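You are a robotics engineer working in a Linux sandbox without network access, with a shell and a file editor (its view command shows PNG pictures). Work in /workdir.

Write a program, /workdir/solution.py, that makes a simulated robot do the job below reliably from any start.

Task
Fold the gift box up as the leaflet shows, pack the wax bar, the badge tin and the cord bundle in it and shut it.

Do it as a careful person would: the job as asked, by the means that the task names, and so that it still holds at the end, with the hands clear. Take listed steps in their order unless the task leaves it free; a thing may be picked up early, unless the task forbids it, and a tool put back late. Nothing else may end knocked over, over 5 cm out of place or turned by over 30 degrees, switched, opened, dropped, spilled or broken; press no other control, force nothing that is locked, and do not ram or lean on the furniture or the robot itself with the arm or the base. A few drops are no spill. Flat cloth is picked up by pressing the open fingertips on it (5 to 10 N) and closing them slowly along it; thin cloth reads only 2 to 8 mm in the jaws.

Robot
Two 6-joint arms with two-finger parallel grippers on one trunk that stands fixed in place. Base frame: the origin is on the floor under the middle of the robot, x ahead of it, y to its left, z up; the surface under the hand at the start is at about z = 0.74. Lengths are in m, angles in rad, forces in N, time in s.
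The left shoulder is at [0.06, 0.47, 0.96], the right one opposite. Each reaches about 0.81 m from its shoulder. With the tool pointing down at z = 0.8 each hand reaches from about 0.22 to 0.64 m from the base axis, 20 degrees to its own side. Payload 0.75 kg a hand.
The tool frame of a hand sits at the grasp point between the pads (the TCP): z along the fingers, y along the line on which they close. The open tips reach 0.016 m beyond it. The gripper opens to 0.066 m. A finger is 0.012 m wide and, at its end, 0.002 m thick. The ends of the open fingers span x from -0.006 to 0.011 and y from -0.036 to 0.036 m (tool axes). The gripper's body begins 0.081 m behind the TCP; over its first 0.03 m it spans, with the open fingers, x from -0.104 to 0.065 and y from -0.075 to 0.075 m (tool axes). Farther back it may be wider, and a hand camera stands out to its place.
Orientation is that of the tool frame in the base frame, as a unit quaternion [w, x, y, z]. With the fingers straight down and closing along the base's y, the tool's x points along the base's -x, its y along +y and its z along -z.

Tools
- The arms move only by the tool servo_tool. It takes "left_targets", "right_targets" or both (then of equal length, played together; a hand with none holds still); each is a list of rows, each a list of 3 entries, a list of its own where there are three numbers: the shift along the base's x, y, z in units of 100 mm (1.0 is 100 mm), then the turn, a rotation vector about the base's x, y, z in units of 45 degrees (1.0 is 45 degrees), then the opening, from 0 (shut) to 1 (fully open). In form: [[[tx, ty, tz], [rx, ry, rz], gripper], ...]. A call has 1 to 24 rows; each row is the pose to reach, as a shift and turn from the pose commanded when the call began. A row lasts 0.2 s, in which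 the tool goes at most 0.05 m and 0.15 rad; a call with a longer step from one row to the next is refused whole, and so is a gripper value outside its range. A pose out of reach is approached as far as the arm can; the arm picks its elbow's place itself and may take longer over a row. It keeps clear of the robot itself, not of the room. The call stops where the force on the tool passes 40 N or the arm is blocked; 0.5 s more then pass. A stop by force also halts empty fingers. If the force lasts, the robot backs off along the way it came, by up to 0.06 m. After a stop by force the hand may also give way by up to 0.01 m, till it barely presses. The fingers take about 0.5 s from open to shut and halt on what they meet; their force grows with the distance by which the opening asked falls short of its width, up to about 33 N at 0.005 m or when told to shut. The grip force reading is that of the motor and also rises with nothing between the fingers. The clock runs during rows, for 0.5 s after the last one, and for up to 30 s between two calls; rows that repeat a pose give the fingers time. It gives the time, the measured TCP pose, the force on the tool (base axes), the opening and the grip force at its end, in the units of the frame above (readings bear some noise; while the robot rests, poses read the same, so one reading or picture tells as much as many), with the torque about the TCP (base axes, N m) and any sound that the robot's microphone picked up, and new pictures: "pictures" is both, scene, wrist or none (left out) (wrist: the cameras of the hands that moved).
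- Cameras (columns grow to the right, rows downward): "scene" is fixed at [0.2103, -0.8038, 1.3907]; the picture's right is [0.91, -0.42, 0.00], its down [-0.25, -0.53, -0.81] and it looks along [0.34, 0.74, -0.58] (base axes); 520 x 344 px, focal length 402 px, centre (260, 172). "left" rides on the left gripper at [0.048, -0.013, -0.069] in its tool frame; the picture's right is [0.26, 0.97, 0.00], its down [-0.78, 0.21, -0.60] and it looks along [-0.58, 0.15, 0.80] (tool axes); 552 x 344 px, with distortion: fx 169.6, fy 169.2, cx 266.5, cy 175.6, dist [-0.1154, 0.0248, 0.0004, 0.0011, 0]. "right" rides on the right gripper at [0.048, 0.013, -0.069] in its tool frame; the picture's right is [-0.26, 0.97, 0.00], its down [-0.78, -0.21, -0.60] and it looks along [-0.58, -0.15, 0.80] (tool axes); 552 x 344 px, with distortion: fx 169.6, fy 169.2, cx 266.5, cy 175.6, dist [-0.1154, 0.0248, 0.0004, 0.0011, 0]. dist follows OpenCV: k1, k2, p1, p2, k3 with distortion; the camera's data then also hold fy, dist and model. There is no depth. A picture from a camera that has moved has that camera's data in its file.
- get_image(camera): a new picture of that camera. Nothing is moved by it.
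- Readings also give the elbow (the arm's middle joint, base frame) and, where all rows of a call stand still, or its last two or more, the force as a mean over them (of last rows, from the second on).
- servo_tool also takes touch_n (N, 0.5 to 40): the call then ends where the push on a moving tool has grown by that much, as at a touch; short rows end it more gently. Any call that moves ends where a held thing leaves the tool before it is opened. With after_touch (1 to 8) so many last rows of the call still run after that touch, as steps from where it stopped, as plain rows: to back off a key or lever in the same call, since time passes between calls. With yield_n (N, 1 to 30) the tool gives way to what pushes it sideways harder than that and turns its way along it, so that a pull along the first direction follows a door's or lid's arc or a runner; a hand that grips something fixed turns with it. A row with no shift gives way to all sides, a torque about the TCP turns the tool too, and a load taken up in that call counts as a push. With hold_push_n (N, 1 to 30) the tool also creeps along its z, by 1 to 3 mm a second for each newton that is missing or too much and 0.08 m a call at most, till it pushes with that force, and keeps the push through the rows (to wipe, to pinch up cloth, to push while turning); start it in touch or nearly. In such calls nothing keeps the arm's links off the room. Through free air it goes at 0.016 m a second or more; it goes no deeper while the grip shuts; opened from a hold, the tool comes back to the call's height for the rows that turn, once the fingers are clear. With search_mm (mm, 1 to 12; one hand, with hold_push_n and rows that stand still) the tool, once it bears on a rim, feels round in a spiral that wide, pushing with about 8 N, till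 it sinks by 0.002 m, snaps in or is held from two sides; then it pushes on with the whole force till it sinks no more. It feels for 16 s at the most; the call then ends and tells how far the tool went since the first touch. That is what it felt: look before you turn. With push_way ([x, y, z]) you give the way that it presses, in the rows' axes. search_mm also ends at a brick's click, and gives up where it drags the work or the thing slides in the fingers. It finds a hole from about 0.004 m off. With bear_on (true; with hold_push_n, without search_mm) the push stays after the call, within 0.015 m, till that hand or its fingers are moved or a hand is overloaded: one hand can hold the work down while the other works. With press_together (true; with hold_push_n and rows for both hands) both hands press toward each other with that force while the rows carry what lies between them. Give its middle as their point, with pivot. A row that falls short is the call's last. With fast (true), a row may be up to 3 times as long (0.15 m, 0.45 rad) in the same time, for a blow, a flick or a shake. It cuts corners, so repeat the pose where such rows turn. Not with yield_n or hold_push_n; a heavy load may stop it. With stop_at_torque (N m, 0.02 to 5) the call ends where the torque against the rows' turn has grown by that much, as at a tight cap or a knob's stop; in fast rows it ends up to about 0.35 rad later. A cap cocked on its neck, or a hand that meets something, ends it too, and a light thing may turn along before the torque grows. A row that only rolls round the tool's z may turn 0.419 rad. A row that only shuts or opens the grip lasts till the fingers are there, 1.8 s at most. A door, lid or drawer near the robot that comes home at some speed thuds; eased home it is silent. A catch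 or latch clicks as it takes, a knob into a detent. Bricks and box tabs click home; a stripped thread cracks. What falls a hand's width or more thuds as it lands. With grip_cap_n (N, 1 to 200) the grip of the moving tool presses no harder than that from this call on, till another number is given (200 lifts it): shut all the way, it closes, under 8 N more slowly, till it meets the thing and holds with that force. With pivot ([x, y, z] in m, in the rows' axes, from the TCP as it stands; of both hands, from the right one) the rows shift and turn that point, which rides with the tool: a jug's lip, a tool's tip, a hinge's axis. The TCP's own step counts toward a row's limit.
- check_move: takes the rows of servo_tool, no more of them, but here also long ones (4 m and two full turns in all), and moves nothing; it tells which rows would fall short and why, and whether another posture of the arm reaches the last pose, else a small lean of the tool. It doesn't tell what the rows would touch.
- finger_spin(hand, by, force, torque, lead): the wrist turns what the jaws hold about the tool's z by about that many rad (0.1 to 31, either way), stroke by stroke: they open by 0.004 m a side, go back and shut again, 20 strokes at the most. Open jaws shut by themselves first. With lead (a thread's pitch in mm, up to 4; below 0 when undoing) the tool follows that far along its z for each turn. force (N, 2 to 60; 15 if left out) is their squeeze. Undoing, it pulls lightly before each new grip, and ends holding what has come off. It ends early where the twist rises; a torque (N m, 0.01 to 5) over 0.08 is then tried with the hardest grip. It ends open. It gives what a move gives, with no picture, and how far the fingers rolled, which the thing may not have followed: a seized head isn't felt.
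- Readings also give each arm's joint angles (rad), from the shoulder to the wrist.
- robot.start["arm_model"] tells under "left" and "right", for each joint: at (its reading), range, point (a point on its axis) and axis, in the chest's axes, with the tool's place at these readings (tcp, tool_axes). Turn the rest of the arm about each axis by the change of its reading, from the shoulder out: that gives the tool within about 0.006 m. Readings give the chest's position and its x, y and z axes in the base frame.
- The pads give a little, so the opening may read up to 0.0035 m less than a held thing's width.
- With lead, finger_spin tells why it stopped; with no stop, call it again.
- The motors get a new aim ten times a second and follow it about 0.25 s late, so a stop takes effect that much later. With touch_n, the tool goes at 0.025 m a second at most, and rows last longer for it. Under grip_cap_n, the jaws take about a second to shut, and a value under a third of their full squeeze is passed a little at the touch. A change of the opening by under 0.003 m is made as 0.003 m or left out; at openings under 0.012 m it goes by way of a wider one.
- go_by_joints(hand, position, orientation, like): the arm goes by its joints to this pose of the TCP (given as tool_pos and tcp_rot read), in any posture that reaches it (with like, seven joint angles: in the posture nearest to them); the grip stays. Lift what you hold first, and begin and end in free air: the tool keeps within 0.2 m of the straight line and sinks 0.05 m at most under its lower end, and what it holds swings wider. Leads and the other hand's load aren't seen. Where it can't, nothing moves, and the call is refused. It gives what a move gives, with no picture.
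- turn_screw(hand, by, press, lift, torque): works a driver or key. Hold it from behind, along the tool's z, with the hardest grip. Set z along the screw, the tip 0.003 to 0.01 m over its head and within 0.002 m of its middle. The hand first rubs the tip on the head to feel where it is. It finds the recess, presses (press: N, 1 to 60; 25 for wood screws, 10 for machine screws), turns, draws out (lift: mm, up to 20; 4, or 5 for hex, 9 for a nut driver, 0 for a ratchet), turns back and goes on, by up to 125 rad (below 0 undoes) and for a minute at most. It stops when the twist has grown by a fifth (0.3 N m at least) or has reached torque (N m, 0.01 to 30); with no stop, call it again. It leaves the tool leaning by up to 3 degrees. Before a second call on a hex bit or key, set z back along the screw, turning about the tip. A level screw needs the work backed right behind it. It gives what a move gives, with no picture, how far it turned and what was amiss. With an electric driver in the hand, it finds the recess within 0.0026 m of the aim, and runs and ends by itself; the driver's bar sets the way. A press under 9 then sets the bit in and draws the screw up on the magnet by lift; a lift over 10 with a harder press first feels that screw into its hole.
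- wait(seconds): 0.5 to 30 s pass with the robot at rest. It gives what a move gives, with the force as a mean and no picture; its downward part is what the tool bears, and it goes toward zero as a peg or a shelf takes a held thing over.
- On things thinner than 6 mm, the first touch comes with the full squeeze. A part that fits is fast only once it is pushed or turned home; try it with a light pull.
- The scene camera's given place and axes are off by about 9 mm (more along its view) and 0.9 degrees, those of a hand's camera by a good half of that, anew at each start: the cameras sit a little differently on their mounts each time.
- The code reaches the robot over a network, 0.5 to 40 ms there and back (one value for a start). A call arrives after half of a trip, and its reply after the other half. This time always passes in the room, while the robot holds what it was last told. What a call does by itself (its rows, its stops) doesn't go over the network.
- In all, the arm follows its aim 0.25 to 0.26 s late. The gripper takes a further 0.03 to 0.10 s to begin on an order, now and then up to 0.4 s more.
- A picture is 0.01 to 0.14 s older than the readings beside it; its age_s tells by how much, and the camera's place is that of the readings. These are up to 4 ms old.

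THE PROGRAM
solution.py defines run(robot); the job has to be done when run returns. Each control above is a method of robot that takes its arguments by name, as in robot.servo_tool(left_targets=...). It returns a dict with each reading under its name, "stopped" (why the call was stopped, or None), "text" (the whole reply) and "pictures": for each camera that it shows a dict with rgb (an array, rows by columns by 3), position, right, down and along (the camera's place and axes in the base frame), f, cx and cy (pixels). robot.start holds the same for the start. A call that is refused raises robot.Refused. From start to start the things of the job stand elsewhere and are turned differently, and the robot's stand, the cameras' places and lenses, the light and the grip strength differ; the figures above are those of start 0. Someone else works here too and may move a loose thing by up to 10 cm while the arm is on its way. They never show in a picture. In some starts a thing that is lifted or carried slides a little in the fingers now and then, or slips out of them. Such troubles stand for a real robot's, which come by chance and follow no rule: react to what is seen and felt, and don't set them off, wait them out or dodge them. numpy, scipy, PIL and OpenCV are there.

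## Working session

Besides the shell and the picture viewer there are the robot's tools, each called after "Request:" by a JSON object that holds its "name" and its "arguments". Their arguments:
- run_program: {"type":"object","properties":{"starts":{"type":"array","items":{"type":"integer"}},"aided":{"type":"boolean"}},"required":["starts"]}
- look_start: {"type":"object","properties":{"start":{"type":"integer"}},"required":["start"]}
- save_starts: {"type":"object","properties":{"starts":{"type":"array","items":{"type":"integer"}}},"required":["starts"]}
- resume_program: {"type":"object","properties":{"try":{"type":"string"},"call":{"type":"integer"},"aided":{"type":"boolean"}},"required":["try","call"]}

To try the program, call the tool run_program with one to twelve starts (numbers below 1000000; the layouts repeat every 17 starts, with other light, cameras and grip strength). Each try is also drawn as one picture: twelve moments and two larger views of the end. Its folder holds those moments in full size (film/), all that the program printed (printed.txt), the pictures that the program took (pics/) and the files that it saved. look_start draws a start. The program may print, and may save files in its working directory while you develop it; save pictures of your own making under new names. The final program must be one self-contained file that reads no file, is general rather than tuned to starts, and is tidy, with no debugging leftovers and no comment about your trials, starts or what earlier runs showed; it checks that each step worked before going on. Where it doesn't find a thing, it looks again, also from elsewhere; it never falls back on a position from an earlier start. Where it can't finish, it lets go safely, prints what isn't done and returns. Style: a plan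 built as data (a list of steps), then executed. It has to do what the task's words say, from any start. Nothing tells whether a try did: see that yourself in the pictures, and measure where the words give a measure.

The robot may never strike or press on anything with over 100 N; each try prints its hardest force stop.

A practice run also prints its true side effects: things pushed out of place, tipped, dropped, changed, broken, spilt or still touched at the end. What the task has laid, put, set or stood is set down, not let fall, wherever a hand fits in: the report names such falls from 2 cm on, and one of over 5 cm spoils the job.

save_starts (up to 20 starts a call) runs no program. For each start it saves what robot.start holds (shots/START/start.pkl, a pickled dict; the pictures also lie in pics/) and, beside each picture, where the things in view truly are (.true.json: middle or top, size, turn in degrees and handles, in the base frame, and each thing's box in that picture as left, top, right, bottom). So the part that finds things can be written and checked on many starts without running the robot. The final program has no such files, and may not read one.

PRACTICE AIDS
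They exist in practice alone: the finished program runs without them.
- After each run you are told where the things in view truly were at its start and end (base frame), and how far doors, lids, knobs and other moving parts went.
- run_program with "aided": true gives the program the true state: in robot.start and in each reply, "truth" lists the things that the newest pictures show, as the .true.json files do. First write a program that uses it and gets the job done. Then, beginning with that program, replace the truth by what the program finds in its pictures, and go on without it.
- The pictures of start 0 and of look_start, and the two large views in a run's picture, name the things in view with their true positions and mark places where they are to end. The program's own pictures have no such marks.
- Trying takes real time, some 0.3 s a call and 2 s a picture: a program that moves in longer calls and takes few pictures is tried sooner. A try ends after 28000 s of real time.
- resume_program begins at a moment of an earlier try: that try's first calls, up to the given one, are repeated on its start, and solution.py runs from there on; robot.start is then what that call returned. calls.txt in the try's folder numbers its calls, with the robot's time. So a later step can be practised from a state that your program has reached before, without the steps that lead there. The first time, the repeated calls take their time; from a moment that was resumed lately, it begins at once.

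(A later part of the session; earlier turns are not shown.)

```bash
cd /workdir && wc -l src/*.py exp/*.py && cat src/f_arm.py
```

```text
    88 src/a_geom.py
   121 src/b_box.py
   125 src/c_cam.py
    65 src/d_kin.py
   215 src/e_track.py
    68 src/e_zitems.py
   201 src/f_arm.py
   441 src/g_job.py
   280 src/h_job.py
   204 src/i_job.py
    34 src/z_plan.py
     9 exp/all.py
   116 exp/devkit.py
    16 exp/e1.py
    38 exp/e10.py
    31 exp/e2.py
    21 exp/e3.py
    32 exp/e4.py
    41 exp/e5.py
    32 exp/e6.py
    30 exp/e7.py
    19 exp/e8.py
    13 exp/e9.py
    17 exp/f1.py
    15 exp/f2.py
    28 exp/f3.py
    10 exp/f4.py
    10 exp/f5.py
    23 exp/f6.py
    10 exp/f7.py
    13 exp/f8.py
    14 exp/f9.py
     5 exp/guard.py
    59 exp/lib0.py
   135 exp/lib1.py
     1 exp/poses10.py
  2580 total
# ---------------------------------------------------------------- moving an arm

OPEN = 65.9
NO_PUSH = np.zeros(3)
Stop = namedtuple('Stop', 'pose opening push', defaults=(None, None, None))  # None: stays as it is


class Trouble(Exception):
    """A step did not go as it should."""


def grip_pose(point, toward, lean=0.0, roll=0.0, ahead=0.0):
    """The tool with its fingertips at a point and its body leaning `toward` a level direction.

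    With roll 0 or 180 the jaws close along that direction, and the point lies so far `ahead` of their middle.
    """
    toward = unit(vec(toward[0], toward[1], 0))
    tilt = rot(np.cross(Z, toward), lean)
    R = tilt @ rot(Z, roll) @ np.array([np.cross(Z, toward), toward, -Z]).T
    return pose(R, vec(*point) - ahead * tilt @ toward - R @ TIP)


def tip_of(tool):
    return apply(tool, TIP)


def raised(tool, height):
    return pose(p=height * Z) @ tool


def ease(side, poses):
    """How far (degrees) a run of tool poses stays from the joints' limits and from a stretched elbow or wrist."""
    qs = [joints_for(side, tool) for tool in poses]
    if any(q is None for q in qs) or np.abs(np.diff(qs, axis=0)).max(initial=0) > 180:
        return -90.0
    return min(min(joint_margin(q), q[2] - 38, q[4] - 8) for q in qs)


class Arm:
    """Moves one hand to true poses: allows for the joints' reading errors, sag and friction."""

    def __init__(self, robot, side):
        self.robot, self.side = robot, side
        self.estimate, self.clicks = None, 0
        self.read(robot.start)
        self.aim_joints, self.aim_opening = self.joints, self.opening
        self.push, self.trim, self.heading = NO_PUSH, np.zeros(6), np.zeros(6)
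        self.friction = 0.75 * FRICTION
        self.sent, self.exact = None, False

    def read(self, reply):
        q = np.degrees(np.delete(reply[self.side + '_joint angles'], 2))
        finer = joints_for(self.side, pose(tool_at(self.side, q)[:3, :3], 1000 * vec(*reply[self.side + '_tool_pos'])), q)
        self.joints = q if finer is None or np.abs(finer - q).max() > 0.5 else finer
        self.opening = 1000 * reply[self.side + '_gripper_width']
        self.grip = reply[self.side + '_grip_force']
        self.force, self.moment = vec(*reply[self.side + '_ft_force']), vec(*reply[self.side + '_moment'])
        self.clicks += ''.join(re.findall('heard:.*', reply['text'])).count('click')

    @property
    def offsets(self):
        return self.estimate.offsets(self.side)

    @property
    def tool(self):
        return tool_at(self.side, self.joints + self.offsets)

    @property
    def aim(self):
        return tool_at(self.side, self.aim_joints + self.offsets)

    @property
    def lag(self):
        """How far the fingertips stay behind their aim."""
        return tip_of(self.aim) - tip_of(self.tool)

    def synchronise(self):
        """Give the arm a command that is known exactly, where it stands."""
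        self.sent = tool_at(self.side, self.aim_joints - give(self.side, self.aim_joints, NO_PUSH))
        x, y, z, w = Rotation.from_matrix(self.sent[:3, :3]).as_quat()
        self.read(self.robot.go_by_joints(hand=self.side, position=list(self.sent[:3, 3] / 1000), orientation=[w, x, y, z]))
        self.exact = True

    def targets(self, rows):
        """The servo's rows for rows of (joints, opening, push), which become the arm's aim."""
        targets, start = [], self.sent
        for q, opening, push in rows:
            self.heading = np.clip(self.heading + (q - self.aim_joints) / 0.15, -1, 1)
            self.aim_joints, self.aim_opening, self.push = q, opening, push
            self.sent = tool_at(self.side, q + self.trim - give(self.side, q, push) + self.friction * self.heading)
            shift, turn = (self.sent - start)[:3, 3], rotvec(self.sent @ inv(start))
            targets.append([list(shift / 100), list(turn / 45), float(np.clip(opening / OPEN, 0, 1))])
        return {self.side + '_targets': targets}

    def halted(self, reply):
        """Take in a reply; where the call did not run to its end, the aim becomes what the arm got to."""
        self.read(reply)
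        if not reply['stopped'] and not re.search('out of reach|fell short|falls short', reply['text']):
            return False
        self.give_up_aim()
        return True

    def give_up_aim(self):
        self.aim_joints, self.aim_opening, self.push = self.joints, self.opening, NO_PUSH
        self.heading, self.exact = np.zeros(6), False
        self.sent = tool_at(self.side, self.joints)

    def send(self, rows, pictures='none', **options):
        """Play rows, call after call; they go on where something leaves the fingers, as the caller checks its grip."""
        for _ in range(len(rows) // 24 + 6):
            reply = self.robot.servo_tool(**self.targets(rows[:24]), pictures=pictures, **options)
            if self.halted(reply):
                row = re.search(r'stopped in row (\d+)', reply['text'])
                if not row or 'held thing left' not in reply['text']:
                    break
                rows = rows[int(row.group(1)):]
                rows[:1] = self.rows([Stop(tool_at(self.side, q + self.offsets), *rest) for q, *rest in rows[:1]], 10, 3)
            else:
                rows = rows[24:]
            if not rows:
                return reply
        raise Trouble(f"the {self.side} arm halted: {reply['stopped'] or 'out of reach'}")

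    def rows(self, stops, speed, turn):
        rows, q = [], self.aim_joints + self.offsets
        last = Stop(self.aim, self.aim_opening, self.push)
        for stop in stops:
            stop = Stop(*(old if new is None else new for old, new in zip(last, stop)))
            count = int(max(np.linalg.norm(tip_of(stop.pose) - tip_of(last.pose)) / speed,
                            np.linalg.norm(rotvec(stop.pose @ inv(last.pose))) / turn,
                            np.linalg.norm(stop.push - last.push) / 10)) + 1
            for t in np.arange(1, count + 1) / count:
                q = joints_for(self.side, blend(last.pose, stop.pose, t, TIP), q)
                if joint_margin(q) < -2:
                    raise Trouble(f'a pose is out of the {self.side} arm\'s reach')
                rows.append((q - self.offsets, (1 - t) * last.opening + t * stop.opening, (1 - t) * last.push + t * stop.push))
            last = stop
        return rows

    def follow(self, *stops, speed=25.0, turn=5.5, **options):
        """Go through the stops; speed (mm) and turn (degrees) are for each fifth of a second."""
        return self.send(self.rows(stops, speed, turn), **options)

    def travel(self, target, opening=None, height=90.0):
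        """Go to a pose with the fingertips at least so high over the table on the way."""
        def up(tool):
            return raised(tool, max(TABLE_Z + height - tip_of(tool)[2], 0))

        start, end = up(self.aim), up(target)
        if tip_of(start)[2] > tip_of(self.aim)[2] + 1:
            self.follow(Stop(start, push=NO_PUSH))
        if not self.exact:
            self.synchronise()
        q0, q1 = self.aim_joints + self.offsets, joints_for(self.side, end)
        if joint_margin(q1) < -2:
            raise Trouble(f'a pose is out of the {self.side} arm\'s reach')
        stops, count = [], int(np.abs(q1 - q0).max() / 12) + 1
        for t in np.arange(1, count + 1) / count:
            tool = tool_at(self.side, q0 + t * (q1 - q0))
            level = raised(tool, (1 - t) * tip_of(start)[2] + t * tip_of(end)[2] - tip_of(tool)[2])
            stops.append(Stop(level if joint_margin(joints_for(self.side, level, q0 + t * (q1 - q0))) > 0 else tool, opening))
        self.follow(*stops, Stop(target), speed=32, turn=6.2)
        self.learn()

    def learn(self):
        """In free air: put what the joints lag behind down to friction and to sag."""
        lag = np.clip(self.aim_joints - self.joints, -0.6, 0.6)
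        self.friction = np.clip(self.friction + 0.3 * lag * self.heading, 0.2 * FRICTION, 1.5 * FRICTION)
        self.trim = 0.7 * self.trim + 0.3 * lag

    def approach(self, above, target, within=1.2):
        """Come down to a pose in free air; what the joints miss it by is allowed for in another run-up."""
        for _ in range(4):
            self.follow(Stop(above, push=NO_PUSH), Stop(target), speed=10)
            if np.linalg.norm(self.lag) < within:
                return
            self.trim = np.clip(self.trim + 0.8 * (self.aim_joints - self.joints), -1.2, 1.2)

    def bear(self, force):
        """Bring the downward push of the resting fingertips to so many newtons."""
        for _ in range(4):
            missing = force - self.force[2]
            if abs(missing) < 3:
                return
            self.follow(Stop(push=self.push - 0.8 * np.clip(missing, -10, 10) * Z))
        if self.force[2] < 0.5 * force:
            raise Trouble(f'the {self.side} hand found nothing to press on')

    def press(self, target, force):
        self.follow(Stop(target), Stop(push=-force * Z), speed=4)
        self.bear(force)

    def lift_off(self, height=80):
        self.follow(Stop(push=NO_PUSH), Stop(raised(self.aim, height)))

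    def wait(self, seconds):
        self.read(self.robot.wait(seconds=seconds))

    def pictures(self, which='wrist'):
        reply = self.follow(Stop(), pictures=which)
        return [Picture(name, data, self.joints) for name, data in reply['pictures'].items()]
```

```bash
cd /workdir && cat src/g_job.py
```

```text
# ---------------------------------------------------------------- the job

# A flap's length from its crease to its free edge, and the moment (N mm) that presses it nearly flat.
FLAPS = {'side': (51.0, 650), 'inner': (55.0, 0), 'flap': (43.0, 380), 'wing': (43.0, 380)}
LATCHED = {'front': 90, 'rim': 80, 'inner': 99, 'front ear+': 90, 'front ear-': 90, 'side+': 89.5, 'side-': 89.5}
SIDES = ('side+', 'side-')
PINCHED_TO, MOST_LEAN = 134, 41  # leaning any farther, the hand would meet the wall opposite
STAND_X, LEAFLET_X, STAND_TOP = 185.0, 680.0, 865.0  # the free table lies between the robot's stand and the leaflet
TURNING_PLACE = flat_pose(510, -450, 90)
MIDDLE = flat_pose(340, 0, 180)  # where both hands reach the box
UPRIGHT_REACH, LEANING_REACH = 570.0, 730.0  # from a shoulder, with the fingers straight down and slanted
HANDOVER = (385.0, 35.0)
SLOTS = ((445, 320), (545, 320), (520, 220), (505, 135), (590, 310), (560, 230))
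PACKING, SHUTTING = flat_pose(322, 40, 180), flat_pose(345, -30, 180)
SEATS = {BAR.name: (12, -31, 0), TIN.name: (36, 30, 0), CORD.name: (-24, 33, 90)}  # in the box frame
ITEM_GRIP = grip_pose((0, 0, 4), Y)


def cosd(angle):
    return np.cos(np.radians(angle))


def sind(angle):
    return np.sin(np.radians(angle))


def set_of(bend):
    """The angle that a crease keeps after it has been held bent."""
    return max(0.62 * (bend - 8), 0)


HAND_BODY = np.array(corners((-28, 28), (-75, 0, 75), (-72, -95)) + corners((65,), (-30, 30), (-60, -88))
                     + corners((-104,), (-28, 28), (-80, -130)) + corners((-35, 35), (-35, 35), (-130, -180, -230)))


def room(side, poses):
    """How freely (about degrees) a hand takes these poses, for its joints, the stand and the leaflet."""
    body = np.vstack([apply(tool, HAND_BODY) for tool in poses])
    stand = np.maximum(body[:, 0] - STAND_X, body[:, 2] - STAND_TOP).min()
    leaflet = np.min(LEAFLET_X + 0.35 * (body[:, 2] - TABLE_Z) - body[:, 0])
    return min(ease(side, poses), stand / 2, leaflet / 2)


def clearance(poses, other):
    """About how far a hand in these poses stays from the other hand."""
    body = np.vstack([apply(tool, HAND_BODY) for tool in poses])
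    return np.linalg.norm(body[:, None] - apply(other, HAND_BODY), axis=2).min() - 25


def distance(arm, place):
    return np.linalg.norm((place[:3, 3] - shoulder_of(arm.side))[:2])


def stretched(arm, point):
    """The tool with its tips at a point, slanted as much as the reach demands."""
    back = (shoulder_of(arm.side) - point)[:2]
    return grip_pose(point, back, np.degrees(np.arcsin(np.clip((np.linalg.norm(back) - 560) / 225, 0, 0.75))), -90)


def nearer(place, by_right):
    """Where to slide a far item so that the left hand can take it."""
    shoulder = shoulder_of('left')[:2]
    return HANDOVER if by_right else shoulder + (UPRIGHT_REACH - 35) * unit(place[:2, 3] - shoulder)


def inner_wall(front, curl, radius, off=0.0):
    """A point of the inner wall's middle line, so far from its crease and so far off toward its outer face."""
    poses = panel_poses({'front': front, 'rim': curl / 2, 'inner': curl / 2})
    return apply(poses['inner'], (0, -INNER_Y - radius, CARD / 2 - off))


def front_shape(front, curl):
    return {'front': (front, 7 if front else 1), 'rim': (curl / 2, 2), 'inner': (curl / 2, 7)}


def lid_shape(back, lid, flap, spread):
    ear = (np.interp(back, (60, 88), (85, 90)), 2)
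    return {'back': (back, spread if back < 80 else 2), 'lid': (lid, spread), 'flap': (flap, spread), 'back ear+': ear, 'back ear-': ear}


class Flap:
    """Tool poses, in the box frame, for raising a flap that lies on the table."""

    def __init__(self, crease, roll):
        panel = PANELS['rim' if crease == 'inner' else crease]
        self.crease, self.point, self.way, self.roll = crease, panel.point, panel.way, roll
        self.length, self.moment = FLAPS[crease.rstrip('+-')]
        self.grip = self.pinch(24, 90)

    def at(self, out, height):
        return self.point + out * self.way + (height - CARD / 2) * Z

    def by_outer_tip(self, out, height, lean, opening):
        return grip_pose(self.at(out, height), -self.way, lean, self.roll, -opening / 2)

    def by_inner_tip(self, inset, height, lean, opening):
        return grip_pose(self.at(-inset, CARD + height + 2.2 * max(sind(lean), 0)), -self.way, lean, self.roll, opening / 2)

    def pinch(self, radius, angle):
        return grip_pose(self.at(radius * cosd(angle), CARD / 2 + radius * sind(angle)), -self.way, min(angle - 90, MOST_LEAN), self.roll)

    def pressing(self, radius, angle, lean, opening):
        """With the outer fingertip on the flap's outer face."""
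        out, height = rot(Z, angle)[:2, :2] @ (radius, -CARD / 2)
        return self.by_outer_tip(out, CARD / 2 + height, lean, opening)

    def sweep(self):
        return [self.by_inner_tip(15, 0, 40, OPEN)] + [self.pinch(self.length - 10, angle) for angle in range(135, 44, -15)]

    def levering(self, inset, lean, rest):
        """With the inner tip on the blank and the flap's edge on the outer finger: the flap's angle and the opening."""
        lead = np.degrees(np.arcsin(sind(rest) + (CARD / 2 + inset * sind(lean)) / self.length))
        return lean + lead, inset * cosd(lean) + self.length * cosd(lead)


class Job:
    def __init__(self, robot):
        self.robot = robot
        self.arms = {side: Arm(robot, side) for side in ('right', 'left')}
        self.first = [Picture(name, robot.start['pictures'][name], self.arms[name].joints if name in self.arms else None)
                      for name in ('scene', 'right', 'left')]
        self.estimate = Estimate({p.name: fit_mount(p.name, [(p, self.arms[p.name].opening)])[0] for p in self.first[1:]})
        self.near = self.far = None  # the box's sides, as they first lie to the robot
        self.places, self.packed, self.held = {}, set(), None
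        self.shapes = [{}]  # what the box may have sprung to, unseen
        for arm in self.arms.values():
            arm.estimate = self.estimate
            arm.synchronise()

    @property
    def box(self):
        return self.estimate.box

    @property
    def angles(self):
        return self.estimate.angles

    @property
    def right(self):
        return self.arms['right']

    @property
    def left(self):
        return self.arms['left']

    def other(self, arm):
        return self.left if arm is self.right else self.right

    # ------------------------------------------------------------ looking

    def take_in(self, pictures):
        """Update the estimate; gives how well the pictures agree with it (above 0: well enough)."""
        scores = [self.estimate.update(picture) for picture in pictures]
        return sum(score if score > 0 else 4 * score for score in scores)

    def refind(self, pictures, shift, turn):
        """Search the pictures for the box, in any of its likely shapes and within so much of where it was."""
        estimate = self.estimate
        x, P = estimate.x.copy(), estimate.P.copy()
        best = (0, x, P)
        for shape in self.shapes:
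            estimate.x, estimate.P = x.copy(), P.copy()
            estimate.expect(shape)
            shaped = estimate.x, estimate.P
            for place in [estimate.box] + estimate.search(pictures, shift, turn)[:3]:
                estimate.x, estimate.P = map(np.copy, shaped)
                estimate.expect_box(place, 15, 5)
                best = max(best, (self.take_in(pictures), estimate.x, estimate.P), key=lambda found: found[0])
        score, estimate.x, estimate.P = best
        return score > 0

    def recognise(self, arm):
        """Find the box and its shape afresh, if need be from higher up."""
        for attempt in range(4):
            for crease in self.estimate.loose:
                self.estimate.expect_crease(crease, self.angles[crease], max(self.estimate.spread(crease), 3 + 2 * attempt))
            if self.refind(arm.pictures('both'), 140, 36):
                return
            arm.travel(grip_pose(tip_of(arm.aim) * (1, 1, 0) + (-20 * attempt, 0, TABLE_Z + 150), Y))
        raise Trouble('the box is not to be seen')

    def glance(self, arm, which='wrist'):
        """Bring the estimate up to date, if the pictures show the box as expected."""
        self.estimate.loosen()
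        return self.take_in(arm.pictures(which)) > 0

    def look(self, arm, which='wrist'):
        if not self.glance(arm, which):
            self.recognise(arm)

    def find_box(self):
        """Find the flat blank in the first pictures, or else from above the table's middle."""
        pictures = self.first
        for y in (-150, -330, 0, None):
            self.estimate.expect_box(flat_pose(450, -150, 0), 15, 5)
            if self.refind(pictures, 220, 180):
                self.near, self.far = '+-' if self.box[0, 0] < 0 else '-+'
                return
            if y is not None:
                self.make_way(self.right)
                self.right.travel(grip_pose((400, y, TABLE_Z + 190), Y), OPEN, 150)
                pictures = self.right.pictures('both')
        raise Trouble('the box is not to be seen')

    def park(self, arm):
        """Take a hand out to its own side."""
        rest = grip_pose((330, 380 if arm.side == 'left' else -380, TABLE_Z + 170), Y)
        if np.linalg.norm(tip_of(arm.aim) - tip_of(rest)) > 5:
            arm.travel(rest, OPEN, 150)

    def make_way(self, arm):
        self.park(self.other(arm))

    def easiest(self, arm, options, poses):
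        """The option whose poses suit the arm best."""
        def merit(option):
            run = poses(option)
            q = joints_for(arm.side, run[0])
            free = min(room(arm.side, run), clearance(run, self.other(arm).aim) / 2, 15)
            return free - (9 if q is None else np.abs(q - arm.aim_joints).max() / 60)
        return max(options, key=merit)

    # ------------------------------------------------------------ moving the box

    def freedom(self, crease, box):
        """How freely the right hand can work a crease with the box at a place."""
        return max(room('right', [box @ tool for tool in Flap(crease, roll).sweep()]) for roll in (0, 180))

    def place_for(self, crease, yaws):
        """A place for the box, clear of the other things, at which the right hand can work this crease freely."""
        def merit(box):
            spread = apply(box, card)
            border = min(spread[:, 0].min() - STAND_X, LEAFLET_X - spread[:, 0].max(), spread[:, 1].min() + 830) / 2 + 10
            way = np.linalg.norm((box - self.box)[:2, 3]) + 3 * abs(wrap(yaw_of(box) - yaw_of(self.box)))
            return min(self.freedom(crease, box), border, 18) - way / 100 - max(spread[:, 1].max() - clear_to, 0) / 10
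        card = card_points(self.angles)[::4]
        clear_to = max(min(place[1, 3] for place in self.places.values()) - 90, -80)
        hinge = inv(pose(p=PANELS[crease].point * (1, 1, 0)))
        places = [flat_pose(x, y, yaw) @ hinge for x in (365, 385, 405) for y in range(-560, -230, 45) for yaw in yaws]
        return max(places, key=merit)

    def drag_box(self, arm, target):
        """Slide the box a stretch toward a place, with the fingertips pressed on its floor or its lid."""
        def on_card(height):
            return grip_pose(apply(self.box, (0, spot, CARD + height)), Y)
        spot = min((205,) if self.packed else (0, 205),
                   key=lambda y: abs(np.linalg.norm(apply(self.box, (0, y, 0)) - shoulder_of(arm.side)) - 450))
        arm.travel(on_card(70), OPEN, 70)
        self.look(arm)
        arm.follow(Stop(on_card(55)), Stop(on_card(6)))
        arm.press(on_card(0), 15)
        shift = (target - self.box)[:3, 3] * (1, 1, 0)
        shift = unit(shift) * min(np.linalg.norm(shift), 140)
        arm.follow(Stop(push=arm.push + 8 * unit(shift)), Stop(pose(p=shift + 6 * unit(shift)) @ arm.aim), speed=12)
        self.estimate.expect_box(pose(p=shift) @ self.box, 14, 4)
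        arm.follow(Stop(arm.tool, push=NO_PUSH), Stop(raised(arm.tool, 75)))
        self.look(arm, 'both')

    def carry_box(self, arm, wall, places):
        """Slide the box through some places by one of its standing walls."""
        arm.travel(raised(self.box @ wall.grip, 55), 50, 75)
        self.look(arm)
        arm.follow(Stop(self.box @ wall.grip))
        arm.follow(Stop(opening=0), grip_cap_n=200)
        if 0.5 < arm.opening < 9:
            arm.follow(*(Stop(box @ wall.grip) for box in places), speed=16, turn=3)
            self.estimate.expect_box(places[-1], 6, 3)
        arm.follow(Stop(opening=50), Stop(), Stop(raised(arm.aim, 55)))
        self.look(arm, 'both')

    def move_box(self, place):
        """One move of the box toward a place: by a side wall if the hand can, else by its floor or lid."""
        def grips(wall):
            return [blend(a, b, t, NOUGHT) @ wall.grip for a, b in zip((self.box, *path), path) for t in (0, 0.5, 1)]
        arm = self.right
        self.make_way(arm)
        walls = [Flap(side, roll) for side in SIDES if self.angles[side] > 70 for roll in (0, 180)]
        shift, turn = apart(place, self.box)
        handy = flat_pose(np.clip(place[0, 3], 350, 420), min(place[1, 3], -150), yaw_of(place))
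        paths = [[TURNING_PLACE, place], [TURNING_PLACE, handy], [TURNING_PLACE]] if turn > 100 else [[place]]
        if turn <= 100 and (shift > 90 or turn > 5):
            paths += [[blend(self.box, place, 0.5, NOUGHT)]] * (shift > 90) + [[handy], [blend(self.box, handy, 0.5, NOUGHT)]] * (turn > 5)
        for path in paths if walls else ():
            wall = self.easiest(arm, walls, grips)
            if room(arm.side, grips(wall)) > 0:
                return self.carry_box(arm, wall, path)
        self.drag_box(arm, handy if walls and turn > 5 else place)

    def bring_box(self, place):
        """Move the box to a place, unless it is about there."""
        for _ in range(8):
            shift, turn = apart(place, self.box)
            if shift < 20 and turn < 6:
                return
            self.move_box(place)
        raise Trouble('the box does not move')

    def present(self, crease, yaws):
        """Move the box till the right hand can work a crease freely; gives the number of moves."""
        for moves in range(8):
            free = self.freedom(crease, self.box)
            if free > 12:
                return moves
            place = self.place_for(crease, yaws or [yaw_of(self.box)])
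            if free > max(self.freedom(crease, place) - 5, 3):
                return moves
            self.move_box(place)
        raise Trouble('the box does not move')

    # ------------------------------------------------------------ folding

    def doubt(self, *creases):
        """Have the next look measure these creases afresh."""
        for crease in creases:
            if abs(self.angles[crease]) > 3:
                self.estimate.expect_crease(crease, self.angles[crease], 7)

    def look_at_flap(self, arm, flap):
        """Measure a flap: a standing one from inside, where its edge shows against the table."""
        out = -50 if self.angles[flap.crease] > 55 else flap.length - 10
        arm.travel(self.box @ flap.by_outer_tip(out, 80, 0, OPEN), OPEN, 70)
        self.doubt(flap.crease)
        self.look(arm)
        return self.angles[flap.crease]

    def pry(self, arm, flap, rest, leans=(11, 19, 27, 35)):
        """Lift a low flap: one fingertip holds the blank down while the other finger levers the edge up."""
        def fork(lean, opening=OPEN, height=0):
            return self.box @ flap.by_inner_tip(inset, height, lean, opening)

        def lever(lean):
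            span = flap.levering(inset, lean, rest)[1]
            return Stop(fork(lean, span), span - 11)

        def level_by_feel():
            for lean in np.arange(-3.4, -0.9, 0.4):
                arm.follow(Stop(fork(lean)))
                if arm.moment @ self.box[:3, :3] @ np.cross(flap.way, Z) < -0.33:
                    return lean
        flat = rest < 12
        inset, first = min(OPEN - flap.length * cosd(rest) - (3 if flat else 5), 17), -3.8 if flat else 0
        arm.follow(Stop(fork(first, height=45), OPEN), Stop(fork(first, height=10 + rest / 2)))
        self.look(arm)
        arm.approach(fork(first, height=25), fork(first, height=4), 1.6)
        arm.press(fork(first, height=1.4 * flat), 24)
        inset = (flap.point - apply(inv(self.box), tip_of(arm.tool))) @ flap.way + OPEN / 2
        level, reached = level_by_feel() if flat else first, 0
        if level is not None:
            arm.bear(25)
            arm.follow(lever(level), Stop(), Stop(), Stop(), grip_cap_n=15)
            for last, lean in zip((level, *leans), leans):
                if arm.grip < 5:
                    break
                arm.follow(*map(lever, np.linspace(last, lean, 4)[1:]), turn=1.3)
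                arm.bear(25)
                if arm.grip >= 5:
                    reached = flap.levering(inset, lean, rest)[0]
                    arm.wait(8 if lean == leans[-1] else 3)
            arm.follow(Stop(opening=min(arm.opening + 3, OPEN), push=0.5 * arm.push), Stop(), grip_cap_n=200)
        arm.follow(Stop(push=NO_PUSH), Stop(raised(arm.aim, 4), OPEN), Stop(), Stop(raised(arm.aim, 60)))
        return reached

    def bend(self, arm, flap, rest, angle):
        """Pinch a flap that stands a little off the table and bend it up, long enough for the crease to set."""
        out, height = flap.length * cosd(rest), flap.length * sind(rest)
        depth, first = min((height - 4) / sind(50), flap.length - 26), max(rest + 8, 45)
        tip, radius = (out - depth * cosd(50), height - depth * sind(50)), flap.length - depth
        entry = [self.box @ flap.by_outer_tip(*place, -45, 44) for place in ((out + 12, 55), (out + 8, tip[1]), tip)]
        arm.follow(Stop(entry[0], 44))
        arm.follow(*map(Stop, entry[1:]), speed=8)
        arm.follow(Stop(self.box @ flap.pinch(radius, first), 14), Stop(opening=0), Stop(), Stop(), speed=4, grip_cap_n=200)
        reached = 0
        if 0.5 < arm.opening < 9:
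            arm.follow(*(Stop(self.box @ flap.pinch(radius + 3, a), push=(45 - a) / 15 * Z) for a in np.linspace(first, 90, 4)), turn=2.2)
            if 0.5 < arm.opening < 4.5:
                reached = angle
                arm.follow(*(Stop(self.box @ flap.pinch(radius + 3, a), push=-7 * Z) for a in np.linspace(90, angle, 4)[1:]), turn=2.2)
                arm.wait(6)
                arm.follow(*(Stop(self.box @ flap.pinch(radius + 3, a), push=-3 * Z) for a in np.linspace(angle, angle - 45, 4)[1:]))
        arm.follow(Stop(opening=40, push=NO_PUSH), Stop(), Stop(raised(arm.aim, 55)))
        return reached

    def squash(self, arm, flap, rest, angle):
        """Pinch a standing flap by its edge, swing it over, press it down with the outer fingertip and let it up."""
        def pressing(bend, lean, opening, moment):
            way = unit(cosd(bend) * Z - 0.55 * sind(bend) * self.box[:3, :3] @ flap.way)
            return Stop(self.box @ flap.pressing(radius, bend, lean, opening), opening, moment / radius * way)
        radius, first = flap.length - 11, np.clip(rest, 65, 95)
        arm.follow(Stop(self.box @ flap.pinch(flap.length + 25, first), 40), Stop(self.box @ flap.pinch(radius, first)), speed=12)
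        arm.follow(Stop(opening=0), Stop(), Stop(), grip_cap_n=200)
        if 0.5 < arm.opening < 9:
            arm.follow(*(Stop(self.box @ flap.pinch(radius, a), push=-7 * Z) for a in np.linspace(first, PINCHED_TO, 6)[1:]), turn=2.2)
        held = 0.5 < arm.opening < 4.5
        if held:
            arm.follow(Stop(push=pressing(PINCHED_TO, 0, 0, 450).push), Stop(), pressing(137, 33, 12, 450), pressing(144, 22, 16, 450), turn=2)
            arm.follow(pressing(151, 12, 22, (450 + flap.moment) / 2), pressing(angle, 2, 28, flap.moment), turn=1.5)
            for _ in range(2):
                arm.follow(Stop(push=arm.push - np.clip(-2 * arm.lag[2], 0, np.clip(29 - arm.force[2], 0, 6)) * Z))
                arm.wait(4)
            arm.follow(*(pressing(a, 0, 28, m) for a, m in ((140, 220), (120, 50), (100, 0), (90, 0))), speed=4)
        arm.follow(Stop(opening=40, push=NO_PUSH), Stop(), Stop(raised(arm.aim, 50)))
        return angle * held

    def fold(self, crease, wanted, angle, yaws=()):
        """Stand up a flap that lies on the table by bending it to an angle, till it stays at the wanted one."""
        arm = self.right
        self.make_way(arm)
        for attempt in range(16):
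            if self.angles[crease] < min(wanted, 80):
                self.present(crease, yaws)
            flap = self.easiest(arm, [Flap(crease, roll) for roll in (0, 180)], lambda f: [self.box @ t for t in f.sweep()])
            rest = self.look_at_flap(arm, flap)
            if rest >= wanted:
                return
            if self.present(crease, yaws):
                continue
            if rest > 58:
                bent = self.squash(arm, flap, rest, angle + 4 * (rest > 80))
                wanted -= 1.5 * (bent > 0)
            elif rest > 28 - attempt:
                bent = self.bend(arm, flap, rest, min(angle, 120))
            else:
                bent = self.pry(arm, flap, max(rest, 0), (11, 19, 27, 35) if rest < 12 else (10, 19, 28))
            self.estimate.expect_box(pose(p=-8 * (bent > 90) * self.box[:3, :3] @ flap.way) @ self.box, 9, 3)
            self.estimate.expect_crease(crease, max(set_of(bent), rest), 7)
            for ear in (name for name, panel in PANELS.items() if panel.parent == crease and bent > PINCHED_TO):
                self.estimate.expect_crease(ear, -20, 5.5)
        raise Trouble(f'the {crease} does not stay up')

    def fold_sides(self):
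        """Stand both sides up, then see that neither was knocked back."""
        for wanted in (89.5, 85):
            self.fold('side' + self.near, wanted, 157)
            self.fold('side' + self.far, wanted, 157, (150, 165))

    def fold_wings(self):
        for wanted in (88.5, 85):
            for wing in ('wing-', 'wing+'):
                self.fold(wing, wanted, 156, (180,))
```

```bash
cd /workdir && cat src/h_job.py
```

```text
    def hold_down(self, arm, y, force):
        """Set a hand's open fingertips on the blank's middle line, its camera toward the tray, and bear on them."""
        def on_card(height):
            return self.box @ grip_pose((0, y, CARD + height), np.sign(-y) * -X)
        if not arm.push.any():
            arm.travel(on_card(70), OPEN, 90)
            self.look(arm)
            arm.follow(Stop(on_card(25)), Stop(on_card(6)))
            arm.press(on_card(0), force)

    def turn_ear(self, arm, ear):
        """Pinch an ear from above and swing it inward, long enough for its crease to set."""
        sx, sy = np.sign(PANELS[ear].point[:2])

        def pinch(roll, angle, height=0, out=0):
            hinge = vec(sx * HALF_W, sy * EAR_Y, 0)
            grip = grip_pose(hinge + (sx * out, sy * 36, 30 + height), X, 0, roll)
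            return self.box @ turn_about(hinge, Z, sx * sy * angle) @ grip
        rest = self.angles[ear]
        angles = np.linspace(rest, 143, 9)
        roll = self.easiest(arm, (0, 180), lambda r: [pinch(r, a) for a in angles])
        arm.travel(pinch(roll, rest, 50), 40, 80)
        self.doubt(ear)
        self.look(arm)
        before, rest = self.box, self.angles[ear]
        angles = np.linspace(rest, 143, 9)
        arm.follow(Stop(pinch(roll, rest, 30, 5)), Stop(pinch(roll, rest, 0, 3)), speed=12)
        arm.follow(Stop(pinch(roll, rest), 0), Stop(), Stop(), grip_cap_n=200)
        held = 0.5 < arm.opening < 9
        if held:
            arm.follow(*(Stop(pinch(roll, a)) for a in angles[1:]), turn=3.2)
            arm.wait(8)
            held = 0.5 < arm.opening < 9
            arm.follow(*(Stop(pinch(roll, a)) for a in np.linspace(143, 84, 4)[1:]))
        arm.follow(Stop(opening=26), Stop(), Stop(raised(arm.aim, 55)))
        self.estimate.expect_box(before, 4, 3)
        if held:
            self.estimate.expect_crease(ear, set_of(143), 5)
        self.look(arm, 'both')
        if held:
            slip = sx * sy * wrap(yaw_of(self.box) - yaw_of(before))
            self.estimate.expect_crease(ear, min(self.angles[ear], set_of(143 - slip)), 3)

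    def tuck_ears(self, end):
        """Swing both ears of the back or the front inward while the other hand holds the blank."""
        arm, holder, spot = (self.right, self.left, -160) if end == 'back' else (self.left, self.right, 210)
        ears = [ear for ear in (end + ' ear+', end + ' ear-') if self.angles[ear] < 68]
        self.bring_box(MIDDLE)
        self.park(arm)
        self.hold_down(holder, spot, 16)
        for ear in ears * 2:
            if self.angles[ear] < 68:
                self.turn_ear(arm, ear)
        holder.lift_off()
        if any(self.angles[ear] < 68 for ear in ears):
            raise Trouble(f'the {end} ears do not stay in')

    # ------------------------------------------------------------ the front wall

    @property
    def front(self):
        """The front wall's angle, and how far the rim and the inner wall are curled over together."""
        return self.angles['front'], self.angles['rim'] + self.angles['inner']

    def inner_flap(self):
        return self.easiest(self.left, [Flap('inner', roll) for roll in (0, 180)],
                            lambda flap: [self.box @ flap.pinch(24, angle) for angle in (130, 90, 45)])

    def start_front(self):
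        """Lift the inner wall's edge off the table, while the ears still leave room for the hand."""
        arm = self.left
        self.make_way(arm)
        flap = self.inner_flap()
        for _ in range(5):
            self.look_at_flap(arm, flap)
            if sum(self.front) > 11:
                return
            reached = self.pry(arm, flap, 0, (11, 19, 27, 35, 42))
            self.estimate.expect_box(self.box, 6, 2)
            self.estimate.expect(front_shape(0, 2 * set_of(reached / 2)))
        raise Trouble('the inner wall does not come up')

    def pull_up(self, arm, flap):
        """Pinch the inner wall and pull the front wall upright with it, long enough for its crease to set."""
        def pinch(front, curl):
            return self.box @ grip_pose(inner_wall(front, curl, 48 - depth), Y, front + curl - 90, flap.roll)
        front, curl = self.front
        first = max(front + curl, 45)
        edge, along = inner_wall(front, curl, 48), vec(0, -cosd(first + 5), sind(first + 5))
        depth = min((edge[2] - 4) / along[2], 24)
        tip = edge - depth * along
        entry = [self.box @ grip_pose(point, Y, first - 90, flap.roll, -22) for point in
                 (edge + (0, -12, 35), (0, edge[1] - 8, tip[2]), tip)]
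        arm.follow(Stop(entry[0], 44))
        arm.follow(*map(Stop, entry[1:]), speed=8)
        arm.follow(Stop(pinch(front, first - front), 14), Stop(opening=0), Stop(), Stop(), speed=4)
        if 0.5 < arm.opening < 9:
            for a, b in ((front, max(front, 25)), (max(front, 25), 60), (60, 90)):
                arm.follow(*(Stop(pinch(angle, 45 - angle / 5), push=-5 * Z) for angle in np.linspace(a, b, 4)[1:]), turn=2.0)
            arm.wait(10)
            arm.follow(Stop(pinch(72, 22), push=NO_PUSH), Stop(pinch(55, 18)))
        arm.follow(Stop(opening=40), Stop(), Stop(raised(arm.aim, 50)))

    def raise_front(self):
        arm, flap = self.left, self.inner_flap()
        self.hold_down(self.right, 215, 20)
        self.shapes = [front_shape(front, 17) for front in (set_of(90), 25, 0)]
        for _ in range(4):
            if self.front[0] > 35:
                return
            self.look_at_flap(arm, flap)
            self.pull_up(arm, flap)
            self.recognise(arm)
        raise Trouble('the front wall does not stay up')

    def roll_over(self, arm, flap):
        """Roll the inner wall over the ears with one fingertip and squeeze it home; False if no tab clicked."""
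        def stop(front, curl, off=0, load=1):
            tip = inner_wall(front, curl, 38, CARD / 2 + off)
            lean = np.interp(curl, (70, 172), (32, 0))
            span = (tip[1] + HALF_D + CARD / 2) / cosd(lean)
            opening = min(span + np.interp(curl, (60, 100, 140), (40, 0, -3)), OPEN) if curl > 60 else OPEN
            normal = unit(inner_wall(front, curl, 38, 0) - tip)
            push = np.interp(front + curl, (75, 125, 180, 230, 270), (0, 6, 7, 3, 0)) * normal
            push -= np.interp(curl, (90, 140), (0, 8)) * Z
            return Stop(self.box @ grip_pose(tip, Y, -lean, flap.roll, opening / 2 + 1), opening, load * push)
        front, curl = self.front
        start, heard = stop(front, curl, 14), arm.clicks
        arm.travel(raised(start.pose, 30), OPEN, 110)
        arm.follow(start, speed=10)
        path = [(front, curl)] + [(90, angle) for angle in range(30, 181, 15) if angle > curl + 5]
        for a, b in zip(path, path[1:]):
            arm.follow(*(stop(*state) for state in np.linspace(a, b, 4)), speed=2.0)
        arm.follow(Stop(opening=0), Stop(), Stop(), Stop(), grip_cap_n=200)
        arm.follow(Stop(push=-25 * Z), Stop(), Stop())
        for squeeze in (24, 18, 14, 11, 8, 6):  # as the squeeze eases, the tabs slide back over their slots
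            if arm.clicks < heard + 2:
                arm.follow(Stop(), Stop(), Stop(), grip_cap_n=squeeze)
                arm.wait(1)
        arm.follow(Stop(push=NO_PUSH), Stop(opening=16), Stop(), Stop(), grip_cap_n=200)
        if arm.clicks == heard:
            arm.follow(*(stop(90, angle, 2, 0) for angle in range(165, 89, -15)), speed=5)
        arm.follow(Stop(raised(arm.aim, 45), 30), Stop(raised(arm.aim, 95), OPEN), speed=12)
        return arm.clicks > heard

    def latch_front(self):
        arm, flap = self.left, self.inner_flap()
        self.hold_down(self.right, 215, 20)
        self.shapes = [{crease: (angle, 1) for crease, angle in LATCHED.items()}]
        self.shapes += [front_shape(set_of(90), curl) for curl in (110, 80, 50, 20)]
        for _ in range(4):
            clicked = self.roll_over(arm, flap)
            self.recognise(arm)
            if clicked and self.front[0] > 80:
                self.estimate.lock(LATCHED)
                return self.right.lift_off()
        raise Trouble('the tabs do not click home')

    # ------------------------------------------------------------ the things to pack

    def spot(self, item, pictures, floor=TABLE_Z):
        """Note where the pictures show an item best; gives by how much its outline missed."""
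        found = [item.locate(picture, self.estimate.camera(picture), floor) for picture in pictures]
        found = [(miss + 3 * (picture.name == 'scene'), place) for picture, (place, miss) in zip(pictures, found)]
        miss, place = min(found, key=lambda fit: fit[0])
        if miss < 30:
            self.places[item.name] = place
        return miss

    def search_for(self, item):
        """Look for an item from high above the table, with one hand after the other."""
        for side, x, y in (('left', 420, 250), ('left', 420, 80), ('right', 420, -110), ('right', 420, -330)):
            arm = self.arms[side]
            self.make_way(arm)
            arm.travel(grip_pose((x, y, TABLE_Z + 190), Y), OPEN, 150)
            if self.spot(item, arm.pictures('both')) < 12:
                return
        raise Trouble(f'the {item.name} is not to be seen')

    def sight(self, arm, item):
        """Hover over an item till the hand's camera shows it whole; False if it lies out of this hand's reach."""
        for attempt in range(5):
            before = self.places[item.name]
            if distance(arm, before) > LEANING_REACH:
                return False
            arm.travel(stretched(arm, before[:3, 3] + (85 + 15 * attempt) * Z), OPEN, 85)
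            miss = self.spot(item, arm.pictures('both' if attempt else 'wrist'))
            if miss < 3 + attempt and np.linalg.norm((self.places[item.name] - before)[:3, 3]) < 40:
                return True
            if miss >= 30 and attempt:
                self.search_for(item)
                self.make_way(arm)
        raise Trouble(f'the {item.name} is not to be made out')

    def drag_item(self, arm, item, goal):
        """Slide an item with the shut fingertips pressed on its top."""
        start = self.places[item.name][:3, 3]
        path = [start + t * (vec(*goal, TABLE_Z) - start) for t in np.linspace(0, 1, 6)]
        arm.follow(Stop(stretched(arm, start + 50 * Z), 0), Stop(stretched(arm, start + 26 * Z)))
        arm.press(stretched(arm, start + 19 * Z), 9)
        arm.follow(*(Stop(stretched(arm, point + 19 * Z)) for point in path), speed=10, turn=2.5)
        arm.follow(Stop(arm.tool, push=NO_PUSH), Stop(raised(arm.tool, 60)))
        self.places[item.name] = flat_pose(*tip_of(arm.tool)[:2], yaw_of(self.places[item.name]))

    def draw_near(self, item):
        """Get an item under the left hand, within its reach from straight above."""
        for _ in range(7):
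            place = self.places[item.name]
            far = distance(self.left, place) > max(distance(self.right, place), LEANING_REACH - 30)
            arm = self.right if far else self.left
            self.make_way(arm)
            if not self.sight(arm, item):
                continue
            if arm is self.left and distance(arm, self.places[item.name]) < UPRIGHT_REACH:
                return
            self.drag_item(arm, item, nearer(self.places[item.name], far))
        raise Trouble(f'the {item.name} stays out of reach')

    def pick(self, item):
        """Take an item up with the left hand."""
        arm = self.left
        for _ in range(4):
            self.draw_near(item)
            grips = item.grips(self.places[item.name])
            grip = self.easiest(arm, grips, lambda tool: [raised(tool, 60), tool])
            arm.travel(raised(grip, 60), OPEN, 60)
            if self.spot(item, arm.pictures()) > 7:
                continue
            grips = item.grips(self.places[item.name])
            seen = min(grips, key=lambda tool: np.linalg.norm(rotvec(tool @ inv(grip))))
            if np.linalg.norm((seen - grip)[:3, 3]) > 25 or np.linalg.norm(rotvec(seen @ inv(grip))) > 30:
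                continue
            arm.follow(Stop(raised(seen, 30)), Stop(seen), speed=9)
            if tip_of(arm.tool)[2] < tip_of(seen)[2] + 6:
                arm.follow(Stop(opening=0), Stop(), grip_cap_n=20)
                if self.holds(item):
                    self.held = item
                    return
            arm.follow(Stop(opening=OPEN), Stop(), Stop(raised(arm.aim, 70)))
        raise Trouble(f'the {item.name} could not be taken up')

    def holds(self, item):
        return abs(self.left.opening + 1.5 - item.width) < 6 and self.left.grip > 6

    def set_down(self, item, place):
        """Carry the held item low over the table to a place, lower it and let go; False if it left the fingers."""
        arm = self.left
        grip = self.easiest(arm, item.grips(place, 180), lambda tool: [raised(tool, 60), tool])
        arm.travel(raised(grip, 30), None, 34)
        return self.lower(item, grip, 12)

    def lower(self, item, grip, slack):
        arm = self.left
        kept = self.holds(item)
        if kept:
            arm.follow(Stop(raised(grip, 6)), Stop(grip, push=-2 * Z), speed=8)
            self.places[item.name] = grip @ inv(ITEM_GRIP)
        arm.follow(Stop(opening=item.width + slack), Stop(), Stop(), Stop(raised(arm.aim, 70), push=NO_PUSH))
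        self.held = None
        return kept

    def find_items(self):
        for item in ITEMS:
            if self.spot(item, self.first) >= 12:
                self.search_for(item)

    def clear_away(self):
        """Move the items to the left, out of the way of the folding and within the left hand's reach."""
        for item in sorted(ITEMS, key=lambda item: distance(self.left, self.places[item.name])):
            others = [self.places[other.name] for other in ITEMS if other is not item]
            taken = [place[:2, 3] for place in others]
            taken += [nearer(place, False) for place in others if UPRIGHT_REACH < distance(self.left, place) < LEANING_REACH]
            slot = max(SLOTS, key=lambda xy: min(np.linalg.norm(np.subtract(taken, xy), axis=1).min(), 100))
            for _ in range(4):
                self.pick(item)
                if self.set_down(item, flat_pose(*slot, 90)):
                    break
            else:
                raise Trouble(f'the {item.name} keeps slipping')
```

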